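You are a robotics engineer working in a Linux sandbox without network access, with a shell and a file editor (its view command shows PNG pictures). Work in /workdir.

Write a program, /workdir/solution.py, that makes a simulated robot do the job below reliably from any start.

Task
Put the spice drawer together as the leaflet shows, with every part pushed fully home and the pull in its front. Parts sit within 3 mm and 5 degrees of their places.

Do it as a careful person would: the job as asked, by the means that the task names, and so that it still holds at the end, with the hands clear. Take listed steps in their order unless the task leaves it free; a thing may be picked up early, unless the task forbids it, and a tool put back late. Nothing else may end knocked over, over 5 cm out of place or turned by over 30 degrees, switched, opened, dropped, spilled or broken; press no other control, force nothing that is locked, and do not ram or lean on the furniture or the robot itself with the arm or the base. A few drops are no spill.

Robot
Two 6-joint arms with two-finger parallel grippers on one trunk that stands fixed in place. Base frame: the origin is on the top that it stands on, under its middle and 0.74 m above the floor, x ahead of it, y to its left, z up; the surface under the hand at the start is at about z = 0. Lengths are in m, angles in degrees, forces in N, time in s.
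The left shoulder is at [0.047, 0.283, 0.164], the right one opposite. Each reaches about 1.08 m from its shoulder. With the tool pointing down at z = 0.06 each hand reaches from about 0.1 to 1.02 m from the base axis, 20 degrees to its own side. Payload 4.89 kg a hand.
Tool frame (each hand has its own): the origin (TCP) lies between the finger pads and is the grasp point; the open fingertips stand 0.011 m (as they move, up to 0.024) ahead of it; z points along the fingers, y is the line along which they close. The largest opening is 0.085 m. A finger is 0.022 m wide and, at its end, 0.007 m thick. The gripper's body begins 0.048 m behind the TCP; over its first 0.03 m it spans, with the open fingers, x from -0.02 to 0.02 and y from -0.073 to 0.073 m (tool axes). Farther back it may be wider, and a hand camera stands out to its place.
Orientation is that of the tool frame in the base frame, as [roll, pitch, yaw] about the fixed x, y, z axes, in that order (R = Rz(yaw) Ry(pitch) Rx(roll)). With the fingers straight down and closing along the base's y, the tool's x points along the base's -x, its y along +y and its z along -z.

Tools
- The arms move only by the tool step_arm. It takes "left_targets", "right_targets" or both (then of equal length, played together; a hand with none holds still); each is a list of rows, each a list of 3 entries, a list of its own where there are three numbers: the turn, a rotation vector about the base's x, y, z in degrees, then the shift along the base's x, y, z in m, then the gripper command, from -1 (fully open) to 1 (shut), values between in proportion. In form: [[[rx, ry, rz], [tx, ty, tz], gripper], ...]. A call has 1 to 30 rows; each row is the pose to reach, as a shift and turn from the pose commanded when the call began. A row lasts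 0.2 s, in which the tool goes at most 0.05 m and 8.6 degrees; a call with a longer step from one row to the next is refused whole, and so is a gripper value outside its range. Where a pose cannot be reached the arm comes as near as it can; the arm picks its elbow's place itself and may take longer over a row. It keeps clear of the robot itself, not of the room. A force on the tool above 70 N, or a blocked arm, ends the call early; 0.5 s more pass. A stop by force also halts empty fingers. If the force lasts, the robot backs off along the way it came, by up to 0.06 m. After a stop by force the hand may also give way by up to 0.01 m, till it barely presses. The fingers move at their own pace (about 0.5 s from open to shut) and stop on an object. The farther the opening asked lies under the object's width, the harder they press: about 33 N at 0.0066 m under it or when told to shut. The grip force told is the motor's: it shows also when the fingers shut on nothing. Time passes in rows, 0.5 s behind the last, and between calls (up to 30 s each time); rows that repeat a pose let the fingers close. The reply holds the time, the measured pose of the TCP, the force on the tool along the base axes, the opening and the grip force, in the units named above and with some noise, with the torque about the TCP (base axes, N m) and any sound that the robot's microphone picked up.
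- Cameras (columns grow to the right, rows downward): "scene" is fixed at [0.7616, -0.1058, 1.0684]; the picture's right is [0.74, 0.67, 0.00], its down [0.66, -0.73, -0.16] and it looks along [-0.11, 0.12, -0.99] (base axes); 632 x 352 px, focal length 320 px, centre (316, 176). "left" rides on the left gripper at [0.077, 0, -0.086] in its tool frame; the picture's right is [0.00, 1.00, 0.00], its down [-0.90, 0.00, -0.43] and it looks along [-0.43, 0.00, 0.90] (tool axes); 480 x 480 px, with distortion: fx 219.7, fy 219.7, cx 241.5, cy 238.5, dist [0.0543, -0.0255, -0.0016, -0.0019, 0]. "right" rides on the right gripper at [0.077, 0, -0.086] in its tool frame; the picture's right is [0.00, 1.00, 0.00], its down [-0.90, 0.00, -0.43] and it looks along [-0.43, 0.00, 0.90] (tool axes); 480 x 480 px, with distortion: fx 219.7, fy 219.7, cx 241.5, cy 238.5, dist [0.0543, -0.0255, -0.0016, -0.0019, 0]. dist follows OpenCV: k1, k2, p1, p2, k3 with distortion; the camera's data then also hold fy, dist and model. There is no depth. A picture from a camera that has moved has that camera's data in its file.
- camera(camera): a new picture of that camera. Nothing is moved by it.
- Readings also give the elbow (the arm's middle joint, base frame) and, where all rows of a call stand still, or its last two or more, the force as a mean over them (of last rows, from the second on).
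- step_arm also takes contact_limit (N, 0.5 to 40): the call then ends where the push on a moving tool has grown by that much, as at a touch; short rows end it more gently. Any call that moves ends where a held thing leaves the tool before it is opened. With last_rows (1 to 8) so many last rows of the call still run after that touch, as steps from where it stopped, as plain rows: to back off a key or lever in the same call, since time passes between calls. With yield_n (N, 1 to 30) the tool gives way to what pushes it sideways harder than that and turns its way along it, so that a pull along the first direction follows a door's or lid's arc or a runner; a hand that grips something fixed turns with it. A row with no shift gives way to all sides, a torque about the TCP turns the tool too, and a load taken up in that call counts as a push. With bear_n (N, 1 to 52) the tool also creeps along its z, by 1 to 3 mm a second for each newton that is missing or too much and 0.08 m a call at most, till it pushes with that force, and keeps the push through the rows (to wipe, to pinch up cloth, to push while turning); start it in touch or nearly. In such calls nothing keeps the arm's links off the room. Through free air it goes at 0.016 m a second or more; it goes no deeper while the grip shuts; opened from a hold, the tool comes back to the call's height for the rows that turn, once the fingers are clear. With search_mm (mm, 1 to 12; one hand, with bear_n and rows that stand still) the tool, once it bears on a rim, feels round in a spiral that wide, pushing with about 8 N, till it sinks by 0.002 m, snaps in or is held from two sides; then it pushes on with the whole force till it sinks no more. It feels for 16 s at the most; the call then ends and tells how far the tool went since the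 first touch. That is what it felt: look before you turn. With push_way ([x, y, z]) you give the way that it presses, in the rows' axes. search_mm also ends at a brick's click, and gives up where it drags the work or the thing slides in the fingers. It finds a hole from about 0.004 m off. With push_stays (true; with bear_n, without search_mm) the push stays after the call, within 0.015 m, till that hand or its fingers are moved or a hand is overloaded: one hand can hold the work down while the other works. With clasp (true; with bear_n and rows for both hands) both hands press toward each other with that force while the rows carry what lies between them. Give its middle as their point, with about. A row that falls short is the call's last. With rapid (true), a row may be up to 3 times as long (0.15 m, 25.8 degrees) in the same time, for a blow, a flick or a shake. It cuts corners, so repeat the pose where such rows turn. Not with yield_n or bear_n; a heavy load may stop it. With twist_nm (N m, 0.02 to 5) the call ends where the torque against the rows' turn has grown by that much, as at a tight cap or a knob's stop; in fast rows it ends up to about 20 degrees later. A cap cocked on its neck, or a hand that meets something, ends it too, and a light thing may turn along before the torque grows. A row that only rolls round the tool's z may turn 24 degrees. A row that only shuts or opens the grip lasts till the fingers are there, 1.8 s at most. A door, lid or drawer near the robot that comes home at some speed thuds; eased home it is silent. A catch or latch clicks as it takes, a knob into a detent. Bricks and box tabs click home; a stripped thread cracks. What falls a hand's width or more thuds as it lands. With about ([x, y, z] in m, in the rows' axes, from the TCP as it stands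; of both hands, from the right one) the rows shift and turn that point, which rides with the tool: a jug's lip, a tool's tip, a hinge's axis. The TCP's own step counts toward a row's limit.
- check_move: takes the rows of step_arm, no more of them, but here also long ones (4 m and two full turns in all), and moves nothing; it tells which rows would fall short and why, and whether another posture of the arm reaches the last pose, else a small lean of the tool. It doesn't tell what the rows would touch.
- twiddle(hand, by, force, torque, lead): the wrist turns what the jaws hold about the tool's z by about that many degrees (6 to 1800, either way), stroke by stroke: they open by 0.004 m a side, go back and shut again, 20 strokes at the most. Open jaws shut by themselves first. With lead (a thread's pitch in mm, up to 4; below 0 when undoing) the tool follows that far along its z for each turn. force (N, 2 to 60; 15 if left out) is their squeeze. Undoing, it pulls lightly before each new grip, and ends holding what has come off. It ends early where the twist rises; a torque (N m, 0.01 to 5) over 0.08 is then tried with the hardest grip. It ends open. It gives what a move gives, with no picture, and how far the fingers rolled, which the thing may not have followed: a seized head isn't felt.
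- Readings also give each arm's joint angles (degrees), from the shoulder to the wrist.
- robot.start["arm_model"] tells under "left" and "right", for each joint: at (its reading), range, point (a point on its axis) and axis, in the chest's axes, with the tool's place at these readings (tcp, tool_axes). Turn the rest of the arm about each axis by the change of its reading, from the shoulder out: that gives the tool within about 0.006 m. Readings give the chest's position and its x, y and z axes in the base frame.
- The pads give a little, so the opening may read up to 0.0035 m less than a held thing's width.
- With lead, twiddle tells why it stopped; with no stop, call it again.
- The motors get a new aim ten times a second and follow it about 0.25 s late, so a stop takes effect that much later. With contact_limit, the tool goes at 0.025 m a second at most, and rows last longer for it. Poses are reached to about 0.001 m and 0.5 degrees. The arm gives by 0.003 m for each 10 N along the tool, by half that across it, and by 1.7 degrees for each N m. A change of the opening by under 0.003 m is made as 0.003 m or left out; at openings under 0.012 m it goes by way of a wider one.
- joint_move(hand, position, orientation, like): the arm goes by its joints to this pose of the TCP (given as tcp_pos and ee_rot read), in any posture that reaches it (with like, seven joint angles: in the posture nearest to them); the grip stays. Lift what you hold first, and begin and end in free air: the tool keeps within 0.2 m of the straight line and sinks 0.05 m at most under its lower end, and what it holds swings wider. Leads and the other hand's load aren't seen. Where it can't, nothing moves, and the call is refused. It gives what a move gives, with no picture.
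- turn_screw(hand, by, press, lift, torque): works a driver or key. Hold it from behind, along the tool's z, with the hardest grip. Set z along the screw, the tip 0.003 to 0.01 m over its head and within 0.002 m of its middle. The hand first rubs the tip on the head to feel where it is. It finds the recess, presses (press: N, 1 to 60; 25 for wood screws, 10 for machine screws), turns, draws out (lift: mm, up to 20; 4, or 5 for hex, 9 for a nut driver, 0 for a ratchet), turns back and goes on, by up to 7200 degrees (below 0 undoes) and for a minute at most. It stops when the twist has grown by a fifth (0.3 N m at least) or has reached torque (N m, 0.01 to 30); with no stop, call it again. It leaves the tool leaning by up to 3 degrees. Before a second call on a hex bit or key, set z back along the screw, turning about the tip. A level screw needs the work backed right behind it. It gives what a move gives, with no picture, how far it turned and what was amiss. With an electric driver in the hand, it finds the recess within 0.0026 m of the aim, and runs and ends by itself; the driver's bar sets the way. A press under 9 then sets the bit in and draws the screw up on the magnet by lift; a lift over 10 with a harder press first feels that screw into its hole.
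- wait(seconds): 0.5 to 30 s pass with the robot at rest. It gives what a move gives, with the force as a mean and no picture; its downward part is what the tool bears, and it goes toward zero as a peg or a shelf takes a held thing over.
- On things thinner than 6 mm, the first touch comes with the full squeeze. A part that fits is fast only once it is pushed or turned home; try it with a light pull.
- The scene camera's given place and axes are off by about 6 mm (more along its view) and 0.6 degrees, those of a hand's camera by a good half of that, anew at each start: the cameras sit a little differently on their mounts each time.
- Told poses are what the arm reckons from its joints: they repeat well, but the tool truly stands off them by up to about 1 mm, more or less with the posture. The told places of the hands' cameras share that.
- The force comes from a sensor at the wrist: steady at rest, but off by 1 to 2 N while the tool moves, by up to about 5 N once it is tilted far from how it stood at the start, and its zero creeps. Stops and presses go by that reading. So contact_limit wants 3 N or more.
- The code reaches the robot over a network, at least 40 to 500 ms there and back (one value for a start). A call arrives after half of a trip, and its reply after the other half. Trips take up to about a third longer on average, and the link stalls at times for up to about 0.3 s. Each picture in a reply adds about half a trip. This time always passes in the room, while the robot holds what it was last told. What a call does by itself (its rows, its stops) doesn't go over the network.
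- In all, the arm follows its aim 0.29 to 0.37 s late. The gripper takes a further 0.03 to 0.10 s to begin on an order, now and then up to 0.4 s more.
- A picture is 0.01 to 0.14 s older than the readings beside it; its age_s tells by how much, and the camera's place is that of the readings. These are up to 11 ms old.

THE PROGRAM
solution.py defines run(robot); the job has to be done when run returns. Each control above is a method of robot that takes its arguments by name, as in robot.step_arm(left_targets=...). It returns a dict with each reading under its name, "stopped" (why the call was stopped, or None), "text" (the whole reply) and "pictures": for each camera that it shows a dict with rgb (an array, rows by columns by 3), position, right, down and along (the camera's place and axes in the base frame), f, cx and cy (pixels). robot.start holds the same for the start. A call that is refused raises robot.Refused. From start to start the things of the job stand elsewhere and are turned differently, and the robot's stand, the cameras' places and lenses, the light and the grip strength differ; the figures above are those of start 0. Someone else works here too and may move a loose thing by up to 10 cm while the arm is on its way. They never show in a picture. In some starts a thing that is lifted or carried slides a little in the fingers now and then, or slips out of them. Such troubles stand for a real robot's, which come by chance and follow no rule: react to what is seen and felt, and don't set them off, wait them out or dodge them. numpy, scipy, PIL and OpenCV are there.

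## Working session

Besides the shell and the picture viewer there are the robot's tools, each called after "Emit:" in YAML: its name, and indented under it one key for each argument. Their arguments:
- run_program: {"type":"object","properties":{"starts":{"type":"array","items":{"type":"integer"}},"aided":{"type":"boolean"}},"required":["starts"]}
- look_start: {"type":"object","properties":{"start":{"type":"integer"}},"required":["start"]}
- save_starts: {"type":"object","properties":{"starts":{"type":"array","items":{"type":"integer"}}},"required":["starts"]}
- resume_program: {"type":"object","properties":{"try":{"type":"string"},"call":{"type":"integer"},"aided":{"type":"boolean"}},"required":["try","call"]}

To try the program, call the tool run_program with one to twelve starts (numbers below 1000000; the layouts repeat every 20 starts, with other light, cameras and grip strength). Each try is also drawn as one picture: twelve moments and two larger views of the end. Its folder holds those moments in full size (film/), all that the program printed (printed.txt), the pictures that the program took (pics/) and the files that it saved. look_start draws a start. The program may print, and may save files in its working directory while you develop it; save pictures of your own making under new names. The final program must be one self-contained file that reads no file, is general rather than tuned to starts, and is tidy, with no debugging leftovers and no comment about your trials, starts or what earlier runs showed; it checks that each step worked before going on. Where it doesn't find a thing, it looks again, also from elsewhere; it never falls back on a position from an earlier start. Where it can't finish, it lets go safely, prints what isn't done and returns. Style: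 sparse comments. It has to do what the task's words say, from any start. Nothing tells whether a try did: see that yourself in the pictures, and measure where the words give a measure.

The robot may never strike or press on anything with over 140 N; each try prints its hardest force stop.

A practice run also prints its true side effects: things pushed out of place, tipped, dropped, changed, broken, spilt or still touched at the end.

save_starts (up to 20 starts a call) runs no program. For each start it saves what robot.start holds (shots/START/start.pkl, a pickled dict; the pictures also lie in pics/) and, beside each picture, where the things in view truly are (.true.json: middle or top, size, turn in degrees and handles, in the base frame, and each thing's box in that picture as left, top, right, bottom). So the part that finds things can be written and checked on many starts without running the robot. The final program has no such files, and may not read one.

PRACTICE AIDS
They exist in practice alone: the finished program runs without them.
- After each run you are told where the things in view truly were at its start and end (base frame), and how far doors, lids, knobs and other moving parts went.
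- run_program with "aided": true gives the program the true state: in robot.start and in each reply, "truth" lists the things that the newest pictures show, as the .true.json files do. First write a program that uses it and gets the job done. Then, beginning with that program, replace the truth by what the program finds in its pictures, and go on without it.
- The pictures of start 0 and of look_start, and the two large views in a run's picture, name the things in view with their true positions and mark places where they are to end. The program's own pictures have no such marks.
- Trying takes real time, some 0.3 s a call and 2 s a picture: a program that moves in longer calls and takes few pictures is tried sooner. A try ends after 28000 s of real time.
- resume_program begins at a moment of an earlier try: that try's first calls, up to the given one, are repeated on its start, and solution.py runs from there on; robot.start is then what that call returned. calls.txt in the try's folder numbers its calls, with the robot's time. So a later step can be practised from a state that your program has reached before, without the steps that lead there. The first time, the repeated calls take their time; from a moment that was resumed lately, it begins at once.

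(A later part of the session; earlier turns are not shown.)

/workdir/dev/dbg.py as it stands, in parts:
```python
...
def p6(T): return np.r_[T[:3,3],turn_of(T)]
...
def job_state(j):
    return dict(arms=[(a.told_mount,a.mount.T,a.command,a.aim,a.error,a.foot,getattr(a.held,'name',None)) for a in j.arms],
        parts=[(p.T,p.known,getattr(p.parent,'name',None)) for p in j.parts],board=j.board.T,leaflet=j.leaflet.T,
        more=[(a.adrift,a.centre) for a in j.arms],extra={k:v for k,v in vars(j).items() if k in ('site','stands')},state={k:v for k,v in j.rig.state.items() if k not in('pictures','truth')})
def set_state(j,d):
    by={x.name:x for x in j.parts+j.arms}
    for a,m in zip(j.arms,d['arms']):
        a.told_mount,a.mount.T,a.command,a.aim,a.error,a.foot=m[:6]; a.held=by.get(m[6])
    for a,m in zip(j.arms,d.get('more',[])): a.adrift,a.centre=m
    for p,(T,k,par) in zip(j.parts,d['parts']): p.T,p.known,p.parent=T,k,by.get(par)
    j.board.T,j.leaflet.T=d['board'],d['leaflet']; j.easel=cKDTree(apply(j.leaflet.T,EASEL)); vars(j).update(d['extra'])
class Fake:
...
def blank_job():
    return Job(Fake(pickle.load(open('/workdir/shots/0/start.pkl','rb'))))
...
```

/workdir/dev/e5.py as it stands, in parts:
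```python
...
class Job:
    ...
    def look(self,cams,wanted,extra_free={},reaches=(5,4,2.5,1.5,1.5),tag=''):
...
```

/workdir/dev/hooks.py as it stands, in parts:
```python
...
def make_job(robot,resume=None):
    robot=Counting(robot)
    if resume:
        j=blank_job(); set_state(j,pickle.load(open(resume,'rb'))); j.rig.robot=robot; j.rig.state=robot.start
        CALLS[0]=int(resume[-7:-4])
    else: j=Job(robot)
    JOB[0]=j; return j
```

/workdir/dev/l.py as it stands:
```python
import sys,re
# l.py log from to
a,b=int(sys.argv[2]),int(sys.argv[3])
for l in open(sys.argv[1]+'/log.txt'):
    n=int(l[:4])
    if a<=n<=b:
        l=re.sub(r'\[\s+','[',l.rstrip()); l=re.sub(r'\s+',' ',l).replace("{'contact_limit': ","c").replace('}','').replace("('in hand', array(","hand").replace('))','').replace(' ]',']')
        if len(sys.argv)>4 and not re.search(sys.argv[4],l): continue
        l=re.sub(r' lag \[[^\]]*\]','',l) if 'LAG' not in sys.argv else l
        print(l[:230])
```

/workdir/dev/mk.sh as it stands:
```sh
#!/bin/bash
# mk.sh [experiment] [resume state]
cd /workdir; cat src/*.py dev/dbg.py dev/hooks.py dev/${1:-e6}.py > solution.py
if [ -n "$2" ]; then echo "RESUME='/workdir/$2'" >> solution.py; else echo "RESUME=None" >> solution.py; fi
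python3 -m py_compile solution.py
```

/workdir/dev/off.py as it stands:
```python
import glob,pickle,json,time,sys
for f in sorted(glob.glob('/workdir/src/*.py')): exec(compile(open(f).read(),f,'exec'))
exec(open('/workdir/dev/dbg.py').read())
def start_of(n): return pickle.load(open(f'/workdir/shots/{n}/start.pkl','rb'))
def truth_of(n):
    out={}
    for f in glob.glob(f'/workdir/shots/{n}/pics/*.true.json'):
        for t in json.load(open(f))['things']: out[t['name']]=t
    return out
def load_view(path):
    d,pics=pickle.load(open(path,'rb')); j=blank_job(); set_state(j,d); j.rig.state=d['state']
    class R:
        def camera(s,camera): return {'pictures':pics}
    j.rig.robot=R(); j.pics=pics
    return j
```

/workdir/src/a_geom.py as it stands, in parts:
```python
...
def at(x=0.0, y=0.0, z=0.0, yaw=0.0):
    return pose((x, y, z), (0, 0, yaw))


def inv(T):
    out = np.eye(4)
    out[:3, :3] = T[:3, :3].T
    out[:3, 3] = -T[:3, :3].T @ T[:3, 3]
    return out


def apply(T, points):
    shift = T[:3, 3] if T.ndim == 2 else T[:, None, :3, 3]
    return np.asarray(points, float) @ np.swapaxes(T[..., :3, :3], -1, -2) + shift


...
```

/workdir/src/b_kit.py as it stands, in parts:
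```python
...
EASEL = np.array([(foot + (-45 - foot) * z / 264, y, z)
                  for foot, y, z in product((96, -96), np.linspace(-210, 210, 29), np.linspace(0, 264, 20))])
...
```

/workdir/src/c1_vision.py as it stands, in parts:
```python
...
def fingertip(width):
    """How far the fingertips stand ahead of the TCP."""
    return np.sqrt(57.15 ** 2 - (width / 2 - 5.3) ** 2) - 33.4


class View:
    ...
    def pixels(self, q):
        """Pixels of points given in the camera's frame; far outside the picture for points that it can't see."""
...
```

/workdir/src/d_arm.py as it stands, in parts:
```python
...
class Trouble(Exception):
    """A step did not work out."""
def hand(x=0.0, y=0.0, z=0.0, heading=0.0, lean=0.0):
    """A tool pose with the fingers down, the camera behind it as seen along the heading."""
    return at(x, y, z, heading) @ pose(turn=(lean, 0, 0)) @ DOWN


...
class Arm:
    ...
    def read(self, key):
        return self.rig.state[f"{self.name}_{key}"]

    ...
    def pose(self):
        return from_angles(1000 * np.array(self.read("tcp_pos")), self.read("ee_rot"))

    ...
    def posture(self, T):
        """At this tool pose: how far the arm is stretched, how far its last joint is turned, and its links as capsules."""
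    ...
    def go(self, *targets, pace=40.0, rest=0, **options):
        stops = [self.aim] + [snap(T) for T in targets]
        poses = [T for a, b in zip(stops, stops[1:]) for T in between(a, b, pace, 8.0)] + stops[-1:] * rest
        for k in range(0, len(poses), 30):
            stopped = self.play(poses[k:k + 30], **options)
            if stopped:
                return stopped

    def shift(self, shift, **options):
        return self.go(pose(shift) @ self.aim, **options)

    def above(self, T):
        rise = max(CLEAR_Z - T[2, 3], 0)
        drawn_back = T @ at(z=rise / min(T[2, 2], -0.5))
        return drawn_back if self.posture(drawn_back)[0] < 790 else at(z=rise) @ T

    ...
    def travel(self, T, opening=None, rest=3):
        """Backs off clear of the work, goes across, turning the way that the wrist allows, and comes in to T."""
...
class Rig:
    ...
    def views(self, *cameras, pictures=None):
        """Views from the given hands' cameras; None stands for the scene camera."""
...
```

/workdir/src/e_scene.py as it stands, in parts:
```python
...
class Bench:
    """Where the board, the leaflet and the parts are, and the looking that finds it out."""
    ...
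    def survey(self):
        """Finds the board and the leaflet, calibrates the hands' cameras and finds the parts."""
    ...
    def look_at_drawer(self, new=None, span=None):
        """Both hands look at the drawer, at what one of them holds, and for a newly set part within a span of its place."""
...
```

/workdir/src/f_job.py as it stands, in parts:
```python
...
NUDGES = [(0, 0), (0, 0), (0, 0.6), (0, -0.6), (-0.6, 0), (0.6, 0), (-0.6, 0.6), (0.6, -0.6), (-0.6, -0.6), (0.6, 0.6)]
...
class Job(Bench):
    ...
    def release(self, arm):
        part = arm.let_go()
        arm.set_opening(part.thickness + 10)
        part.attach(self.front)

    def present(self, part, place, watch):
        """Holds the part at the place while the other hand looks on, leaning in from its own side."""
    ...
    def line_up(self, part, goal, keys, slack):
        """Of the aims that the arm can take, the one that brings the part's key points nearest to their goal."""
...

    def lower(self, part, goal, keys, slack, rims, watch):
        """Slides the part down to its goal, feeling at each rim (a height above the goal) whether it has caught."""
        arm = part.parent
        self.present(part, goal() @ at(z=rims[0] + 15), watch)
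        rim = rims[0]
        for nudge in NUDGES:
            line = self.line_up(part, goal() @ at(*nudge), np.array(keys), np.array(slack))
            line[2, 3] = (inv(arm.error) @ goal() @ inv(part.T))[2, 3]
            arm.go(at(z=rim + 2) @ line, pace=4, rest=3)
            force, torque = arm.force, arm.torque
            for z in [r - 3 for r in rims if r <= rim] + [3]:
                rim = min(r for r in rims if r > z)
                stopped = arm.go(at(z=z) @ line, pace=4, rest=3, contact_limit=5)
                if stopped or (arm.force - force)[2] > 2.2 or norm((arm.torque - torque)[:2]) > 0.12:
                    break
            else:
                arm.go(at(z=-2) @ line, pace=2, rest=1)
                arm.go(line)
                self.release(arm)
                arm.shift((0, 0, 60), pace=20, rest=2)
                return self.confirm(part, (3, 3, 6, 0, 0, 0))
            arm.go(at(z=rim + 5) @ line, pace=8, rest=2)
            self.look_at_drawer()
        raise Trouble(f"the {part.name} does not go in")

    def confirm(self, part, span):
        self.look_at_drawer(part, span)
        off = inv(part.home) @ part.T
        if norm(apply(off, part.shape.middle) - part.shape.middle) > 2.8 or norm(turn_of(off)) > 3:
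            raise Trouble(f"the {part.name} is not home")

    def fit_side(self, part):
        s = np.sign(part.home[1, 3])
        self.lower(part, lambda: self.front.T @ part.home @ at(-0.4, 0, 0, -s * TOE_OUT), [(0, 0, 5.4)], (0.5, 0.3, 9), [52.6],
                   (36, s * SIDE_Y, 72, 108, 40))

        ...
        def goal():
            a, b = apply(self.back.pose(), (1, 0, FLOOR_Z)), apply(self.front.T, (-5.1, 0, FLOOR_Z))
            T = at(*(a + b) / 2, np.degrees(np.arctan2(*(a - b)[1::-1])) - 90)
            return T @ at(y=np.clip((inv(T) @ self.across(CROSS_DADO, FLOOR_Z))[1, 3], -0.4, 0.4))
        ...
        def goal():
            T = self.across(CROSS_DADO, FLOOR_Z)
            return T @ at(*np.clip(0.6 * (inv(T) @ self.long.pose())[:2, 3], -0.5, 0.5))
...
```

```bash
cd /workdir && python3 - <<'EOF'
import re
p='src/f_job.py'; s=open(p).read()
a=s.index('    def lower(self'); b=s.index('    def fit_side(self')
new='''    def lower(self, part, goal, keys, slack, rims, watch):
        """Slides the part down to its goal, feeling at each rim (a height above the goal) whether it has caught."""
        arm = part.parent
        self.present(part, goal() @ at(z=rims[0] + 15), watch)
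        for nudge in NUDGES:
            line = self.line_up(part, goal() @ at(*nudge), np.array(keys), np.array(slack))
            line[2, 3] = (inv(arm.error) @ goal() @ inv(part.T))[2, 3]
            while rims and self.passes(arm, at(z=rims[0]) @ line):
                rims = rims[1:]
            if not rims:
                break
            arm.go(at(z=rims[0] + 5) @ line, pace=8, rest=2)
            self.look_at_drawer()
        else:
            raise Trouble(f"the {part.name} does not go in")
        if not arm.go(at(z=2) @ line, pace=4, rest=1, contact_limit=10):
            arm.go(at(z=-1) @ line, line, pace=1.5)
        self.release(arm)
        arm.shift((0, 0, 60), pace=20, rest=2)
        self.look_at_drawer(part, (3, 3, 12, 0, 0, 0))

    def passes(self, arm, T):
        """Whether the tool goes down through this pose without meeting anything."""
        arm.go(at(z=2) @ T, pace=4, rest=3)
        force, torque = arm.force, arm.torque
        stopped = arm.go(at(z=-3.5) @ T, pace=4, rest=3, contact_limit=5)
        return not stopped and (arm.force - force)[2] < 2.2 and abs((arm.torque - torque) @ T[:3, 1]) < 0.12

'''
s=s[:a]+new+s[b:]
open(p,'w').write(s)
EOF
dev/mk.sh e6 runs/019_start4/s038.pkl
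```

```text
(no output)
```

Emit:
resume_program:
  try: "019_start4"
  call: 38
  aided: true

```text
start 4: the program crashed; ended at 165 s after 31 calls; force stops 0; side effects: drawer slat is still touched; spice drawer leaflet is still touched; picture: runs/020_start4/film.png
truly, at the start (base frame, m): left drawer side middle [0.521, -0.215, 0.035], turned 90.0 degrees; right drawer side middle [0.521, 0.105, 0.035], turned 90.0 degrees; cedar bottom slat middle [0.455, -0.355, 0.021], turned 93.0 degrees; cedar bottom slat middle [0.54, -0.355, 0.021], turned 88.0 degrees; cedar bottom slat middle [0.625, -0.355, 0.021], turned 92.0 degrees; ash drawer back middle [0.44, 0.235, 0.035], turned 90.0 degrees; long cherry divider middle [0.5, 0.245, 0.027], turned 90.0 degrees; short cherry divider middle [0.56, 0.235, 0.027], turned 90.0 degrees; turned beech pull middle [0.649, 0.201, 0.022], turned 90.0 degrees; walnut drawer front middle [0.614, -0.055, 0.038], turned 90.0 degrees; spice drawer kit board middle [0.55, -0.055, 0.011], turned 90.0 degrees
truly, at the end (base frame, m): left drawer side middle [0.525, -0.113, 0.035], turned 90.0 degrees; right drawer side middle [0.526, 0.001, 0.035], turned 90.0 degrees; cedar bottom slat middle [0.455, -0.355, 0.021], turned 93.0 degrees; cedar bottom slat middle [0.403, -0.058, 0.021], turned -91.0 degrees; cedar bottom slat middle [0.625, -0.355, 0.021], turned 92.0 degrees; ash drawer back middle [0.44, 0.235, 0.035], turned 90.0 degrees; long cherry divider middle [0.5, 0.245, 0.027], turned 90.0 degrees; short cherry divider middle [0.56, 0.235, 0.027], turned 90.0 degrees; walnut drawer front middle [0.614, -0.056, 0.038], turned 90.0 degrees; spice drawer kit board middle [0.55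, -0.055, 0.011], turned 90.0 degrees; spice drawer leaflet middle [0.209, 0.021, 0.133], turned 93.0 degrees
  69   164 TROUBLE the left hand did not get where it should
Traceback (most recent call last):
  File "solution.py", line 1183, in run
    if p.parent is not j.front: j.install(p)
                                ~~~~~~~~~^^^
  File "solution.py", line 1124, in <lambda>
    old=getattr(cls,name); setattr(cls,name,lambda self,*a,**k:f(old,self,*a,**k))
                                                               ~^^^^^^^^^^^^^^^^^
  File "solution.py", line 1159, in _
    save(j,'s%03d'%CALLS[0]); log('INSTALL',part.name); old(j,part)
                                                        ~~~^^^^^^^^
  File "solution.py", line 1078, in install
    fitting.get(part.shape, self.fit_side)(part)
    ~~~~~~~~~~~~~~~~~~~~~~~~~~~~~~~~~~~~~~^^^^^^
  File "solution.py", line 1026, in fit_slat
    self.brace(arm.other, 9, 9, 25)
    ~~~~~~~~~~^^^^^^^^^^^^^^^^^^^^^
  File "solution.py", line 1017, in brace
    arm.travel(finger(10), 0)
    ~~~~~~~~~~^^^^^^^^^^^^^^^
  File "solution.py", line 725, in travel
    raise Trouble(f"the {self.name} hand did not get where it should")
<run_path>.Trouble: the left hand did not get where it should
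```

```bash
cd /workdir && python3 dev/l.py runs/020_start4 49 70 . LAG; cat runs/020_start4/calls.txt | tail -12 | cut -c1-250
```

```text
 49 116 look 2 front 0.86/472 | right side 0.90/600 | left side 0.88/333
 49 116 front [64.22 -0.24 9.01 0. -0.08 -0.17]
 49 116 right side [0.03 -0.21 0.05 0.06 0.08 -0.05]
 49 116 left side hand[-0.3 , -0.53, 0.17, 0.21, -0.09, 0.09]
 50 120 r 7 at [566.1 -112.6 105.2] lag [0.1 -0.6 0.2] F [0.7 0.1 1.] M [0. 0.08 0.01] w 10.0 part [-0.2 -0.95 55.05 -0.4 -0.5 0.33]
 51 122 r 5 c5 at [566.1 -112.4 99.8] lag [0.1 -0.4 -0.2] F [0.8 0.3 1.5] M [0.03 0.11 0.03] w 10.0 part [-0.21 -0.75 49.65 -0.4 -0.5 0.33]
 52 125 r 13 c10 at [566.3 -112.2 53.] lag [0.3 -0.2 0.] F [0.1 -0.6 1.] M [0.09 -0.01 0.03] w 10.0 part [-0.08 -0.62 2.85 -0.4 -0.5 0.23]
 53 127 r 3 at [566.2 -112.2 51.4] lag [0.2 -0.2 0.4] F [1.7 0. 1.8] M [0.01 0.26 0.01] w 10.0 part [-0.33 -0.62 1.1 -0.4 -0.3 0.23]
 54 128 r 1 at [566.2 -112.3 51.4] lag [0.2 -0.3 0.4] F [0.2 -0.3 1.5] M [0.04 0.05 0.02] w 20.1
 55 130 r 5 at [566.3 -112.4 110.9] lag [0.3 -0.4 -0.1] F [0.3 -0.3 1.1] M [0.03 0.02 0.] w 20.1
 57 130 look 3 front 0.90/468 | right side 0.91/616 | left side 0.90/507
 57 130 front [63.99 -0.51 9.04 -0.07 -0.02 -0.32]
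 57 130 right side [0.07 0. 0.06 0.18 0.03 0.09]
 57 130 left side [-0.06 -0.57 -0.11 -0.36 0. 0.46]
 57 130 SAVED s057
 57 130 INSTALL first slat
 58 135 l 14 at [519.4 219.5 480.4] lag [-0.6 -0.5 0.4] F [0.3 -0.5 0.] M [0.1 0.04 0.] w 0.0
 59 140 r 18 at [540.6 -355. 91.] lag [-0.4 0. 0.] F [0.1 -1. 1.4] M [0.14 0.02 0.02] w 72.1
 60 140 look 4 first slat 0.88/139
 60 140 first slat [-10.21 -299.53 18.01 -0.02 0.18 177.96]
 61 142 r 1 at [538.9 -356.5 81.7] lag [-0.1 -0.5 -0.3] F [0.3 0.4 1.5] M [-0.04 0.04 0.02] w 72.1
 62 145 r 10 c6 at [539.2 -356.4 37.2] lag [0.2 -0.4 0.2] F [-0.4 -0.2 1.9] M [0.03 -0.07 0.01] w 72.1
 63 147 r 1 at [539.2 -356.3 37.1] lag [0.2 -0.3 0.1] F [-0.6 -0.3 1.8] M [0.04 -0.09 0.01] w 47.9
 64 148 r 2 at [538.9 -356.1 52.6] lag [-0.1 -0.1 -0.4] F [1. 0.1 0.9] M [-0.03 0.14 0.] w 47.9 part [-39.64 -299.25 18.92 0.02 0.06 178.29]
 65 155 r 30 at [402.7 -55. 36.7] lag [-0.3 0. -0.3] F [-0.4 -0.3 1.7] M [0.04 -0.07 0.02] w 47.9 part [-176.69 0.48 3.3 0.35 -0.1 -0.51]
 66 159 l 16 at [505. 45.8 108.9] lag [0. -0.2 -0.1] F [1.3 -1. -0.1] M [0.09 0.2 -0.15] w 0.0
 68 159 look 5 front 0.80/76 | right side 0.91/184 | left side 0.72/453 | first slat 0.90/235
 68 159 front [64.86 -0.71 9.09 -0.03 -0.05 -0.37]
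 68 159 right side [0.02 -0.36 0.04 -0.25 0.02 0.12]
 68 159 left side [-0.41 -0.61 -0.01 -0.15 -0.03 0.35]
 68 159 first slat hand[-0.33, -0.52, 0.09, 0.18, 0.19, 0.1]
 69 164 l 20 at [630. -36.2 155.2] lag [-0.01 0.2 5.2] F [-0.2 -0.5 -0.3] M [0.03 0.02 -0.03] w 0.0 the left upper arm leant on something, up to 76 N hardest press of base, trunk or arm so far: 74 N stops so far: 1 stopped in row 
 69 164 TROUBLE the left hand did not get where it should
58 135.4 s step_arm
59 140.0 s step_arm
60 140.3 s camera
61 141.8 s step_arm
62 144.7 s step_arm
63 146.8 s step_arm
64 148.1 s step_arm
65 155.1 s step_arm
66 159.2 s step_arm
67 159.6 s camera
68 160.0 s camera
69 164.4 s step_arm
```

View /workdir/runs/020_start4/film.png

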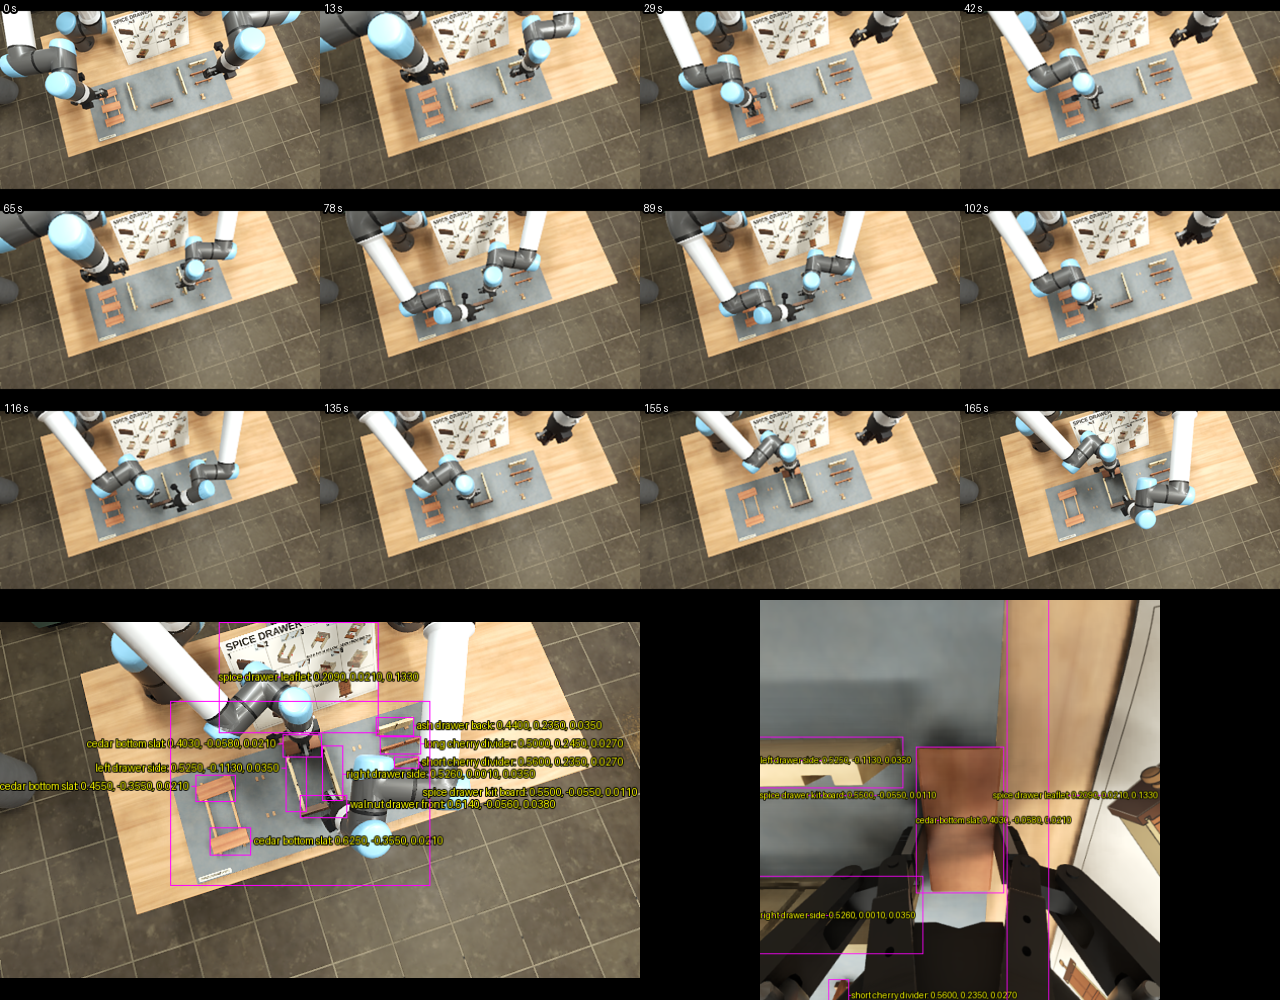

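```bash
cd /workdir && grep -a "69 " runs/020_start4/log.txt | tail -2 | cut -c200-600; cat > dev/t_lay.py <<'EOF'
exec(open('/workdir/dev/off.py').read())
def layout(n):
    t=truth_of(n); j=Job(Fake(start_of(n)))
    b=t['spice drawer kit board']; l=t.get('spice drawer leaflet')
    return j,b,l
if __name__=='__main__':
    for n in range(20):
        j,b,l=layout(n)
        print(n,b.get('middle'),b.get('turn'),l and {k:l[k] for k in l if k not in('name','box')},j.arms[0].foot,j.arms[1].foot)
EOF
python3 dev/t_lay.py | cut -c1-220
```

```text
m so far: 74 N stops so far: 1 stopped in row 14 (left hand): the arm was blocked (upper arm on something outside); the commanded pose is now the measured one

0 None None None [ 59.9 419.9 163.9] [  59.9 -420.1  163.9]
1 None None {'centre': [0.199, 0.046, 0.133], 'size': [0.42, 0.193, 0.265], 'yaw': 91.0, 'tilt': 0, 'foot_top_z': [0.0, 0.265]} [ 60.1 420.1 163.9] [  60.1 -419.9  163.9]
2 None None {'centre': [0.203, -0.023, 0.133], 'size': [0.42, 0.193, 0.265], 'yaw': 90.0, 'tilt': 0, 'foot_top_z': [0.0, 0.265]} [ 60.  420.  164.1] [  60.  -420.   164.1]
3 None None {'centre': [0.217, 0.027, 0.133], 'size': [0.42, 0.193, 0.265], 'yaw': 76.0, 'tilt': 0, 'foot_top_z': [0.0, 0.265]} [ 59.8 420.1 163.8] [  59.8 -419.9  163.8]
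4 None None None [ 60.  420.  163.8] [  60.  -420.   163.8]
5 None None {'centre': [0.188, 0.008, 0.133], 'size': [0.42, 0.193, 0.265], 'yaw': 87.0, 'tilt': 0, 'foot_top_z': [0.0, 0.265]} [ 60.1 420.1 164.2] [  60.1 -419.9  164.2]Traceback (most recent call last):
  File "/workdir/dev/t_lay.py", line 8, in <module>
    j,b,l=layout(n)
          ~~~~~~^^^
  File "/workdir/dev/t_lay.py", line 4, in layout
    b=t['spice drawer kit board']; l=t.get('spice drawer leaflet')
      ~^^^^^^^^^^^^^^^^^^^^^^^^^^
KeyError: 'spice drawer kit board'
```

```bash
cd /workdir && cat > dev/t_lay.py <<'EOF'
exec(open('/workdir/dev/off.py').read())
class Stop(Exception): pass
def tour(self): raise Stop
Bench.tour=tour
out={}
for n in range(20):
    j=Job(Fake(start_of(n)))
    try: j.survey()
    except Stop: pass
    out[n]=(j.board.T,j.leaflet.T)
    print(n,p6(j.board.T)[[0,1,5]].round(),p6(j.leaflet.T)[[0,1,5]].round(),j.arms[0].foot.round())
pickle.dump(out,open('/workdir/dev/layouts.pkl','wb'))
EOF
python3 dev/t_lay.py
```

```text
0 [552.  48.   0.] [212. 134. -11.] [ 60. 420. 164.]
1 [552.  48.   0.] [171.  51.   2.] [ 60. 420. 164.]
2 [552.  -8.   0.] [202. -22.   0.] [ 60. 420. 164.]
3 [544.  40.   0.] [206.  23. -13.] [ 60. 420. 164.]
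4 [552. -56.   0.] [203.  30.   1.] [ 60. 420. 164.]
5 [504. -56.   0.] [193.  21.  -3.] [ 60. 420. 164.]
6 [424.   0.  44.] [ 205. -238.   36.] [ 60. 420. 164.]
7 [552.  40.   0.] [231. 112.  -5.] [ 60. 420. 164.]
8 [544.  40.   0.] [192. -23.  10.] [ 60. 420. 164.]
9 [552.  40.   0.] [190.  67.  -7.] [ 60. 420. 164.]
10 [552.  48.   0.] [227. 117.   8.] [ 60. 420. 164.]
11 [552. -56.   0.] [217. -32.  -6.] [ 60. 420. 164.]
12 [496.  48.   0.] [183.  96.   6.] [ 60. 420. 164.]
13 [552.  96.   0.] [203.  17. -10.] [ 60. 420. 164.]
14 [552.  40.   0.] [205.   9.  -4.] [ 60. 420. 164.]
15 [552.  40.   0.] [227.   2.  -3.] [ 60. 420. 164.]
16 [552.  40.   0.] [195.  -1.  16.] [ 60. 420. 164.]
17 [552.  96.   0.] [219. 151.  -7.] [ 60. 420. 164.]
18 [552.  48.   0.] [203. -15.  -4.] [ 60. 420. 164.]
19 [ 552. -104.    0.] [203. -41. -13.] [ 60. 420. 164.]
```

```bash
cd /workdir && cat > dev/t_strain.py <<'EOF'
exec(open('/workdir/dev/off.py').read())
L=pickle.load(open('/workdir/dev/layouts.pkl','rb'))
j=blank_job(); l,r=j.arms
def depth(arm,T):
    stretch,twist,links=arm.posture(T)
    if not 170<stretch<805 or abs(twist)>168: return 500
    return max(radius-j.easel.query(np.linspace(a,b,20))[0].min() for a,b,radius in links)
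def setup(n):
    j.board.T,j.leaflet.T=L[n]; j.easel=cKDTree(apply(j.leaflet.T,EASEL)); j.front.T=j.board.T@at(64,0,9)
def row(name,arm,f):
    v=[]
    for n in range(20):
        setup(n); T=f(); v.append(max(depth(arm,T),depth(arm,arm.above(T))))
    print('%-22s'%name,arm.name[0],' '.join('%4d'%x if x>-15 else '   .' for x in v))
F=lambda: j.front.T
def watch(a,x,y,aside,z,lean): return lambda: F()@hand(x,y+aside*a.side,z,0,-lean*a.side)
def brace(a,x,z,lean,h=None,side=0): return lambda: F()@pose((x+np.sign(x)*17,0,z),(0,lean,0))@pose(turn=(-side*a.side,0,0))@hand(z=fingertip(0),heading=-90*a.side if h is None else h)
if __name__=='__main__':
    setup(4); T=brace(l,9,9,25)(); A=l.above(T); print(p6(A),depth(l,A),depth(l,at(*(np.array([630,-36,155])-A[:3,3]))@A))
    print(' '*24,' '.join('%4d'%n for n in range(20)))
    B=lambda: j.board.T
    row('pick side',l,lambda:B()@at(54,160,9)@hand(-43,0,42)); row('pick side',r,lambda:B()@at(54,-160,9)@hand(-43,0,42))
    for x in(-95,75): row('pick slat %d'%x,r,lambda:B()@at(x,-300,18)@hand(0,0,17,90))
    row('pick back',l,lambda:B()@at(-110,290,9)@hand(0,0,40,-90)); row('pick short',l,lambda:B()@at(10,290,9)@hand(0,20,32,-90))
    row('pick pull',l,lambda:B()@at(99,256,22)@hand(11,0,16))
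    for a,s in((l,1),(r,-1)):
        row('side',a,lambda:F()@hand(-48,57*s,42)); row('watch side',a.other,watch(a.other,36,57*s,72,108,40))
        row('square',a,lambda:F()@hand(-145,57*s,62))
    row('slat',r,lambda:F()@hand(-206,0,22,90)); row('watch slat',l,watch(l,-110,0,101,100,35)); row('push',r,lambda:F()@hand(-65,0,27,90))
    for lean in (25,15,5,0): row('brace %d'%lean,l,brace(l,9,9,lean))
    for side in (20,40): row('brace 15 side %d'%side,l,brace(l,9,9,15,side=side)); row('brace 15 h180 side %d'%side,l,brace(l,9,9,10,h=180,side=side))
    row('back',l,lambda:F()@hand(-160,0,40,-90)); row('watch back',r,watch(r,-45,0,101,110,35))
    row('long',l,lambda:F()@hand(-82,0,43,0)); row('watch long',r,watch(r,-5,0,80,115,40))
    row('short',l,lambda:F()@hand(-82,20,43,-90)); row('watch short',r,watch(r,35,0,101,110,35))
    row('pull',l,lambda:F()@hand(51,0,48,0)); row('watch pull',r,watch(r,125,0,75,85,40)); row('brace back',r,brace(r,-165,24,-8))
    row('pull',r,lambda:F()@hand(51,0,48,0)); row('watch pull',l,watch(l,125,0,75,85,40)); row('brace back',l,brace(l,-165,24,-8))
EOF
python3 dev/t_strain.py
```

```text
[ 651.93  -56.    150.   -113.44 -113.44   25.15] 32.660895103145634 13.685615003567882
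                            0    1    2    3    4    5    6    7    8    9   10   11   12   13   14   15   16   17   18   19
pick side              l    .    3    .    .    .    .    .    .    .    .    .    .    2    .    .    .    .    .    .    .
pick side              r    .    .    .    .    .    .    .    .    .    .    .    .    .    .    .    .    .    .    .    9
pick slat -95          r    .    .  -14    .    .    .   -7    .    .    .    .    7    .    .    .    .    .    .    .   19
pick slat 75           r    .    .    .    .    .    .    3    .    .    .    .    0    .    .    .    .    .    .    .   25
pick back              l    .   39    .    .    .    .    .    .    .  -10    2    .   42    .    .    .    .   -4    .    .
pick short             l    .   40    .    .    .    .  500    .    .   -8    3    .   42    .    .    .    .   -8    .    .
pick pull              l    .   25    .    .   -7    .    .    .    .    1   15    .   37    .    .    .    .   -6    .    .
side                   l    .   -4    .    .    .    .    .    .    .    .    .    .    .    .    .    .    .    .    .    .
watch side             r    .    .    .    .    .    .    .    .    .    .    .  -10    .    .    .    .    .    .  -12   17
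square                 l    .    .    .    .    .    .    .    .    .    .    .    .    .    .    .    .    .    .    .    .
side                   r    .    .    .    .    .    .    .    .    .    .    .    .    .    .    .    .    .    .    .   -6
watch side             l    .   23    .    .  -10    .    .    .    .  -14   -3    .   16    .    .    .    .    .    .    .
square                 r    .    .    .    .    .    .    .    .    .    .    .    .    .    .    .    .    .    .    .    .
slat                   r    .    .    .    .    .    .    .    .    .    .    .    .    .    .    .    .    .    .    .    .
watch slat             l    .   30    .    .    .    .    .    .    .    .   -5    .   31    .    .    .    .    .    .    .
push                   r    .    .    .    .    .    .    .    .    .    .    .    .    .    .    .    .    .    .    .   -9
brace 25               l   23   44    1    7   41   32    .   19    .   35   38    9   36    6   24   12  -14   16    2   26
brace 15               l  -14   33  -12    .   19   -7    .    .    .    0    4    .   16    .   -9    .    .  -14    .    1
brace 5                l    .   21    .    .   -2    .    .    .    .    .  -11    .    2    .    .    .    .    .    .    .
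brace 0                l    .   15    .    .  -10    .    .    .    .    .    .    .   -2    .    .    .    .    .    .    .
brace 15 side 20       l  -13   38    .    .   12   -9    .    .    .    1    9    .   25    .  -14    .    .  -10    .    .
brace 15 h180 side 20  l  500  500    .  500    5    .    .  500  500  500  500    .  500  500  500  500  500  500  500    .
brace 15 side 40       l   -3   33    .    .   14   -3    .   -8    .   13   21    .   41    .  -14    .    .    3    .    .
brace 15 h180 side 40  l  500  500  500  500  500  500    .  500  500  500  500  500  500  500  500  500  500  500  500    .
back                   l    .    .    .    .    .    .    .    .    .    .    .    .    .    .    .    .    .    .    .    .
watch back             r    .    .    .    .    .    .    .    .    .    .    .   -7    .    .    .    .    .    .    .   26
long                   l    .    .    .    .    .    .    .    .    .    .    .    .    .    .    .    .    .    .    .    .
watch long             r    .    .    .    .    .    .    .    .    .    .    .   -9    .    .    .    .    .    .    .   25
short                  l    .    .    .    .    .    .    .    .    .    .    .    .    .    .    .    .    .    .    .    .
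watch short            r    .    .    .    .    .    .  -14    .    .    .    .   -8    .    .    .    .    .    .    .   25
pull                   l    .   20    .    .   -3    .    .    .    .    .  -12    .    1    .    .    .    .    .    .    .
watch pull             r    .    .    0    .    .    .   15    .   -5    .    .    2    .    .    .    .    .    .    0   25
brace back             r    .    .    .    .    .    .    .    .    .    .    .    .    .    .    .    .    .    .    .    .
pull                   r    .    .   -9    .    .    .    .    .    .    .    .   -7    .   -2  -11    .    .    .    2   13
watch pull             l    3   28    .    .   14   -2    .   -2    .   19   30    .   47    .    .    .    .   10    .    .
brace back             l    .    .    .    .    .    .    .    .    .    .    .    .    .    .    .    .    .    .    .    .
```

```bash
cd /workdir && python3 - <<'EOF'
import pickle,numpy as np,json,glob
np.set_printoptions(precision=3,suppress=True,linewidth=200)
s=pickle.load(open('shots/0/start.pkl','rb'))
for a in('left','right'):
    m=s['arm_model'][a]
    for k,v in m.items(): print(a,k,json.dumps(v)[:420])
for n in range(20):
    for f in glob.glob(f'shots/{n}/pics/*.true.json'):
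        t=[t for t in json.load(open(f))['things'] if 'leaflet' in t['name']]
        if t: print(n,t[0]['centre'],t[0]['yaw'],end=' | '); break
EOF
```

```text
left at [5.26, 15.78, 0.0, 80.3, 96.1, 89.98, 5.29]
left range [[-170.0, 170.0], [-95.0, 112.0], [0.0, 0.0], [2.0, 164.0], [-66.0, 273.0], [-170.0, 170.0], [-175.0, 175.0]]
left point [[0.06, 0.42, 0.0], [0.0474, 0.2826, 0.0], [0.0474, 0.2826, 0.0], [0.1744, 0.4024, 0.409], [0.5626, 0.3667, 0.3675], [0.5509, 0.2403, 0.3675], [0.6506, 0.2311, 0.2675]]
left axis [[0.0, 0.0, -1.0], [0.0916, 0.9958, 0.0], [0.0, 0.0, 0.0], [0.0916, 0.9958, 0.0], [-0.0916, -0.9958, 0.0], [0.9958, -0.0916, 0.0004], [-0.0004, 0.0004, 1.0]]
left slides [false, false, false, false, false, false, false]
left tcp [0.6506, 0.231, 0.1255]
left tool_axes [[-1.0, -0.0005, -0.0004], [-0.0005, 1.0, -0.0004], [0.0004, -0.0004, -1.0]]
right at [7.42, -1.7, 0.0, 100.43, 98.75, 89.98, 7.43]
right range [[-170.0, 170.0], [-95.0, 112.0], [0.0, 0.0], [2.0, 164.0], [-66.0, 273.0], [-170.0, 170.0], [-175.0, 175.0]]
right point [[0.06, -0.42, 0.0], [0.0422, -0.2832, 0.0], [0.0422, -0.2832, 0.0], [0.0466, -0.4147, 0.4248], [0.4308, -0.3647, 0.3653], [0.4144, -0.2387, 0.3653], [0.5136, -0.2258, 0.2654]]
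right axis [[0.0, 0.0, 1.0], [-0.1291, 0.9916, 0.0], [0.0, 0.0, 0.0], [-0.1291, 0.9916, 0.0], [0.1291, -0.9916, 0.0], [-0.9916, -0.1291, -0.0004], [0.0003, 0.0004, -1.0]]
right slides [false, false, false, false, false, false, false]
right tcp [0.5136, -0.2257, 0.1233]
right tool_axes [[-1.0, 0.0002, -0.0003], [0.0002, 1.0, 0.0004], [0.0003, 0.0004, -1.0]]
1 [0.199, 0.046, 0.133] 91.0 | 2 [0.203, -0.023, 0.133] 90.0 | 3 [0.217, 0.027, 0.133] 76.0 | 5 [0.188, 0.008, 0.133] 87.0 | 6 [0.207, -0.239, 0.133] 126.0 | 7 [0.235, 0.114, 0.133] 85.0 | 8 [0.208, -0.018, 0.133] 101.0 | 10 [0.229, 0.118, 0.133] 98.0 | 11 [0.219, -0.03, 0.133] 84.0 | 12 [0.182, 0.109, 0.133] 96.0 | 13 [0.215, 0.003, 0.133] 78.0 | 15 [0.209, 0.008, 0.133] 88.0 | 16 [0.208, 0.013, 0.133] 105.0 | 17 [0.227, 0.141, 0.133] 83.0 | 18 [0.207, -0.016, 0.133] 86.0 | 19 [0.204, -0.042, 0.133] 77.0 | 
```

```bash
cd /workdir && cat > dev/e8.py <<'EOF'
def run(robot):
    j=make_job(robot)
    for a in j.arms: a.travel(hand(520,220*a.side,480,-135*a.side))
    pics={n:robot.camera(camera=n)['pictures'][n] for n in('scene','left','right')}
    pickle.dump((job_state(j),pics),open('look.pkl','wb'))
EOF
dev/mk.sh e8
```

```text
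(no output)
```

Emit:
run_program:
  starts: [12,1,6]
  aided: true

```text
start 12: the program ran to its end; ended at 11 s after 5 calls; force stops 0; side effects: none; picture: runs/021_start12/film.png
truly, at the start (base frame, m): left drawer side middle [0.471, -0.115, 0.035], turned 90.0 degrees; right drawer side middle [0.471, 0.205, 0.035], turned 90.0 degrees; cedar bottom slat middle [0.405, -0.255, 0.021], turned 93.0 degrees; cedar bottom slat middle [0.49, -0.255, 0.021], turned 88.0 degrees; cedar bottom slat middle [0.575, -0.255, 0.021], turned 92.0 degrees; ash drawer back middle [0.39, 0.335, 0.035], turned 90.0 degrees; long cherry divider middle [0.45, 0.345, 0.027], turned 90.0 degrees; short cherry divider middle [0.51, 0.335, 0.027], turned 90.0 degrees; turned beech pull middle [0.599, 0.301, 0.022], turned 90.0 degrees; walnut drawer front middle [0.564, 0.045, 0.038], turned 90.0 degrees; spice drawer kit board middle [0.5, 0.045, 0.011], turned 90.0 degrees; spice drawer leaflet middle [0.182, 0.109, 0.133], turned 96.0 degrees
truly, at the end (base frame, m): left drawer side middle [0.471, -0.115, 0.035], turned 90.0 degrees; right drawer side middle [0.471, 0.205, 0.035], turned 90.0 degrees; cedar bottom slat middle [0.405, -0.255, 0.021], turned 93.0 degrees; cedar bottom slat middle [0.49, -0.255, 0.021], turned 88.0 degrees; cedar bottom slat middle [0.575, -0.255, 0.021], turned 92.0 degrees; ash drawer back middle [0.39, 0.335, 0.035], turned 90.0 degrees; long cherry divider middle [0.45, 0.345, 0.027], turned 90.0 degrees; short cherry divider middle [0.51, 0.335, 0.027], turned 90.0 degrees; turned beech pull middle [0.599, 0.301, 0.022], turned 90.0 degrees

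start 1: the program ran to its end; ended at 11 s after 5 calls; force stops 0; side effects: none; picture: runs/021_start1/film.png
truly, at the start (base frame, m): left drawer side middle [0.521, -0.115, 0.035], turned 90.0 degrees; right drawer side middle [0.521, 0.205, 0.035], turned 90.0 degrees; cedar bottom slat middle [0.455, -0.255, 0.021], turned 93.0 degrees; cedar bottom slat middle [0.54, -0.255, 0.021], turned 88.0 degrees; cedar bottom slat middle [0.625, -0.255, 0.021], turned 92.0 degrees; ash drawer back middle [0.44, 0.335, 0.035], turned 90.0 degrees; long cherry divider middle [0.5, 0.345, 0.027], turned 90.0 degrees; short cherry divider middle [0.56, 0.335, 0.027], turned 90.0 degrees; turned beech pull middle [0.649, 0.301, 0.022], turned 90.0 degrees; walnut drawer front middle [0.614, 0.045, 0.038], turned 90.0 degrees; spice drawer kit board middle [0.55, 0.045, 0.011], turned 90.0 degrees; spice drawer leaflet middle [0.199, 0.046, 0.133], turned 91.0 degrees
truly, at the end (base frame, m): left drawer side middle [0.521, -0.115, 0.035], turned 90.0 degrees; right drawer side middle [0.521, 0.205, 0.035], turned 90.0 degrees; cedar bottom slat middle [0.455, -0.255, 0.021], turned 93.0 degrees; cedar bottom slat middle [0.54, -0.255, 0.021], turned 88.0 degrees; cedar bottom slat middle [0.625, -0.255, 0.021], turned 92.0 degrees; ash drawer back middle [0.44, 0.335, 0.035], turned 90.0 degrees; long cherry divider middle [0.5, 0.345, 0.027], turned 90.0 degrees; short cherry divider middle [0.56, 0.335, 0.027], turned 90.0 degrees; turned beech pull middle [0.649, 0.301, 0.022], turned 90.0 degrees

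start 6: the program ran to its end; ended at 13 s after 5 calls; force stops 0; side effects: none; picture: runs/021_start6/film.png
truly, at the start (base frame, m): left drawer side middle [0.52, -0.137, 0.035], turned 135.0 degrees; right drawer side middle [0.294, 0.089, 0.035], turned 135.0 degrees; cedar bottom slat middle [0.573, -0.283, 0.021], turned 138.0 degrees; cedar bottom slat middle [0.633, -0.223, 0.021], turned 133.0 degrees; cedar bottom slat middle [0.693, -0.163, 0.021], turned 137.0 degrees; ash drawer back middle [0.145, 0.124, 0.035], turned 135.0 degrees; long cherry divider middle [0.18, 0.173, 0.027], turned 135.0 degrees; short cherry divider middle [0.23, 0.209, 0.027], turned 135.0 degrees; turned beech pull middle [0.317, 0.248, 0.022], turned 135.0 degrees; walnut drawer front middle [0.473, 0.042, 0.038], turned 135.0 degrees; spice drawer leaflet middle [0.207, -0.239, 0.133], turned 126.0 degrees
truly, at the end (base frame, m): left drawer side middle [0.52, -0.137, 0.035], turned 135.0 degrees; right drawer side middle [0.294, 0.089, 0.035], turned 135.0 degrees; cedar bottom slat middle [0.573, -0.283, 0.021], turned 138.0 degrees; cedar bottom slat middle [0.633, -0.223, 0.021], turned 133.0 degrees; cedar bottom slat middle [0.693, -0.163, 0.021], turned 137.0 degrees; ash drawer back middle [0.145, 0.124, 0.035], turned 135.0 degrees; long cherry divider middle [0.18, 0.173, 0.027], turned 135.0 degrees; short cherry divider middle [0.23, 0.209, 0.027], turned 135.0 degrees; turned beech pull middle [0.317, 0.248, 0.022], turned 135.0 degrees
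```

```bash
cd /workdir && cat > dev/t_leaf4.py <<'EOF'
exec(open('/workdir/dev/off.py').read())
rows=[]
for n,tr in((12,(182,109,0,6)),(1,(199,46,0,1))):
    d,pics=pickle.load(open(f'runs/021_start{n}/look.pkl','rb')); j=blank_job(); set_state(j,d); j.rig.state=d['state']
    vs=j.rig.views(*j.arms,pictures=pics); ims=[]
    for v in vs:
        im=v.rgb[:,:,::-1].copy()
        for p in v.pixels(apply(inv(v.pose())@at(*tr),EASEL[::3])): cv2.circle(im,tuple(int(x) for x in p),0,(0,0,255),-1)
        ims.append(im[:300])
    rows.append(np.hstack(ims))
cv2.imwrite('v/leaf.png',cv2.resize(np.vstack(rows),None,fx=1.3,fy=1.3))
EOF
python3 dev/t_leaf4.py
```

```text
(no output)
```

View /workdir/v/leaf.png

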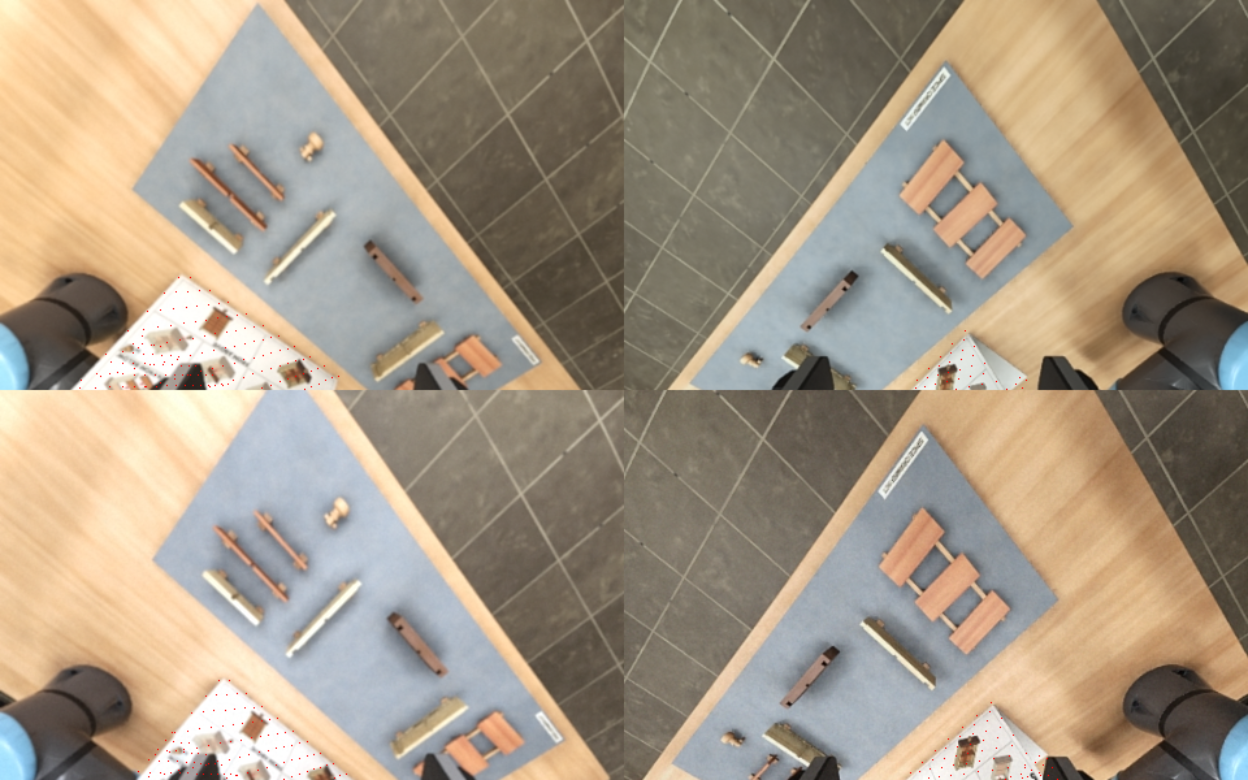

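```bash
cd /workdir && sed -i 's/im\[:300\]/im[200:]/; s/EASEL\[::3\]/EASEL[np.abs(EASEL[:,1])>209]/' dev/t_leaf4.py && python3 dev/t_leaf4.py
```

```text
(no output)
```

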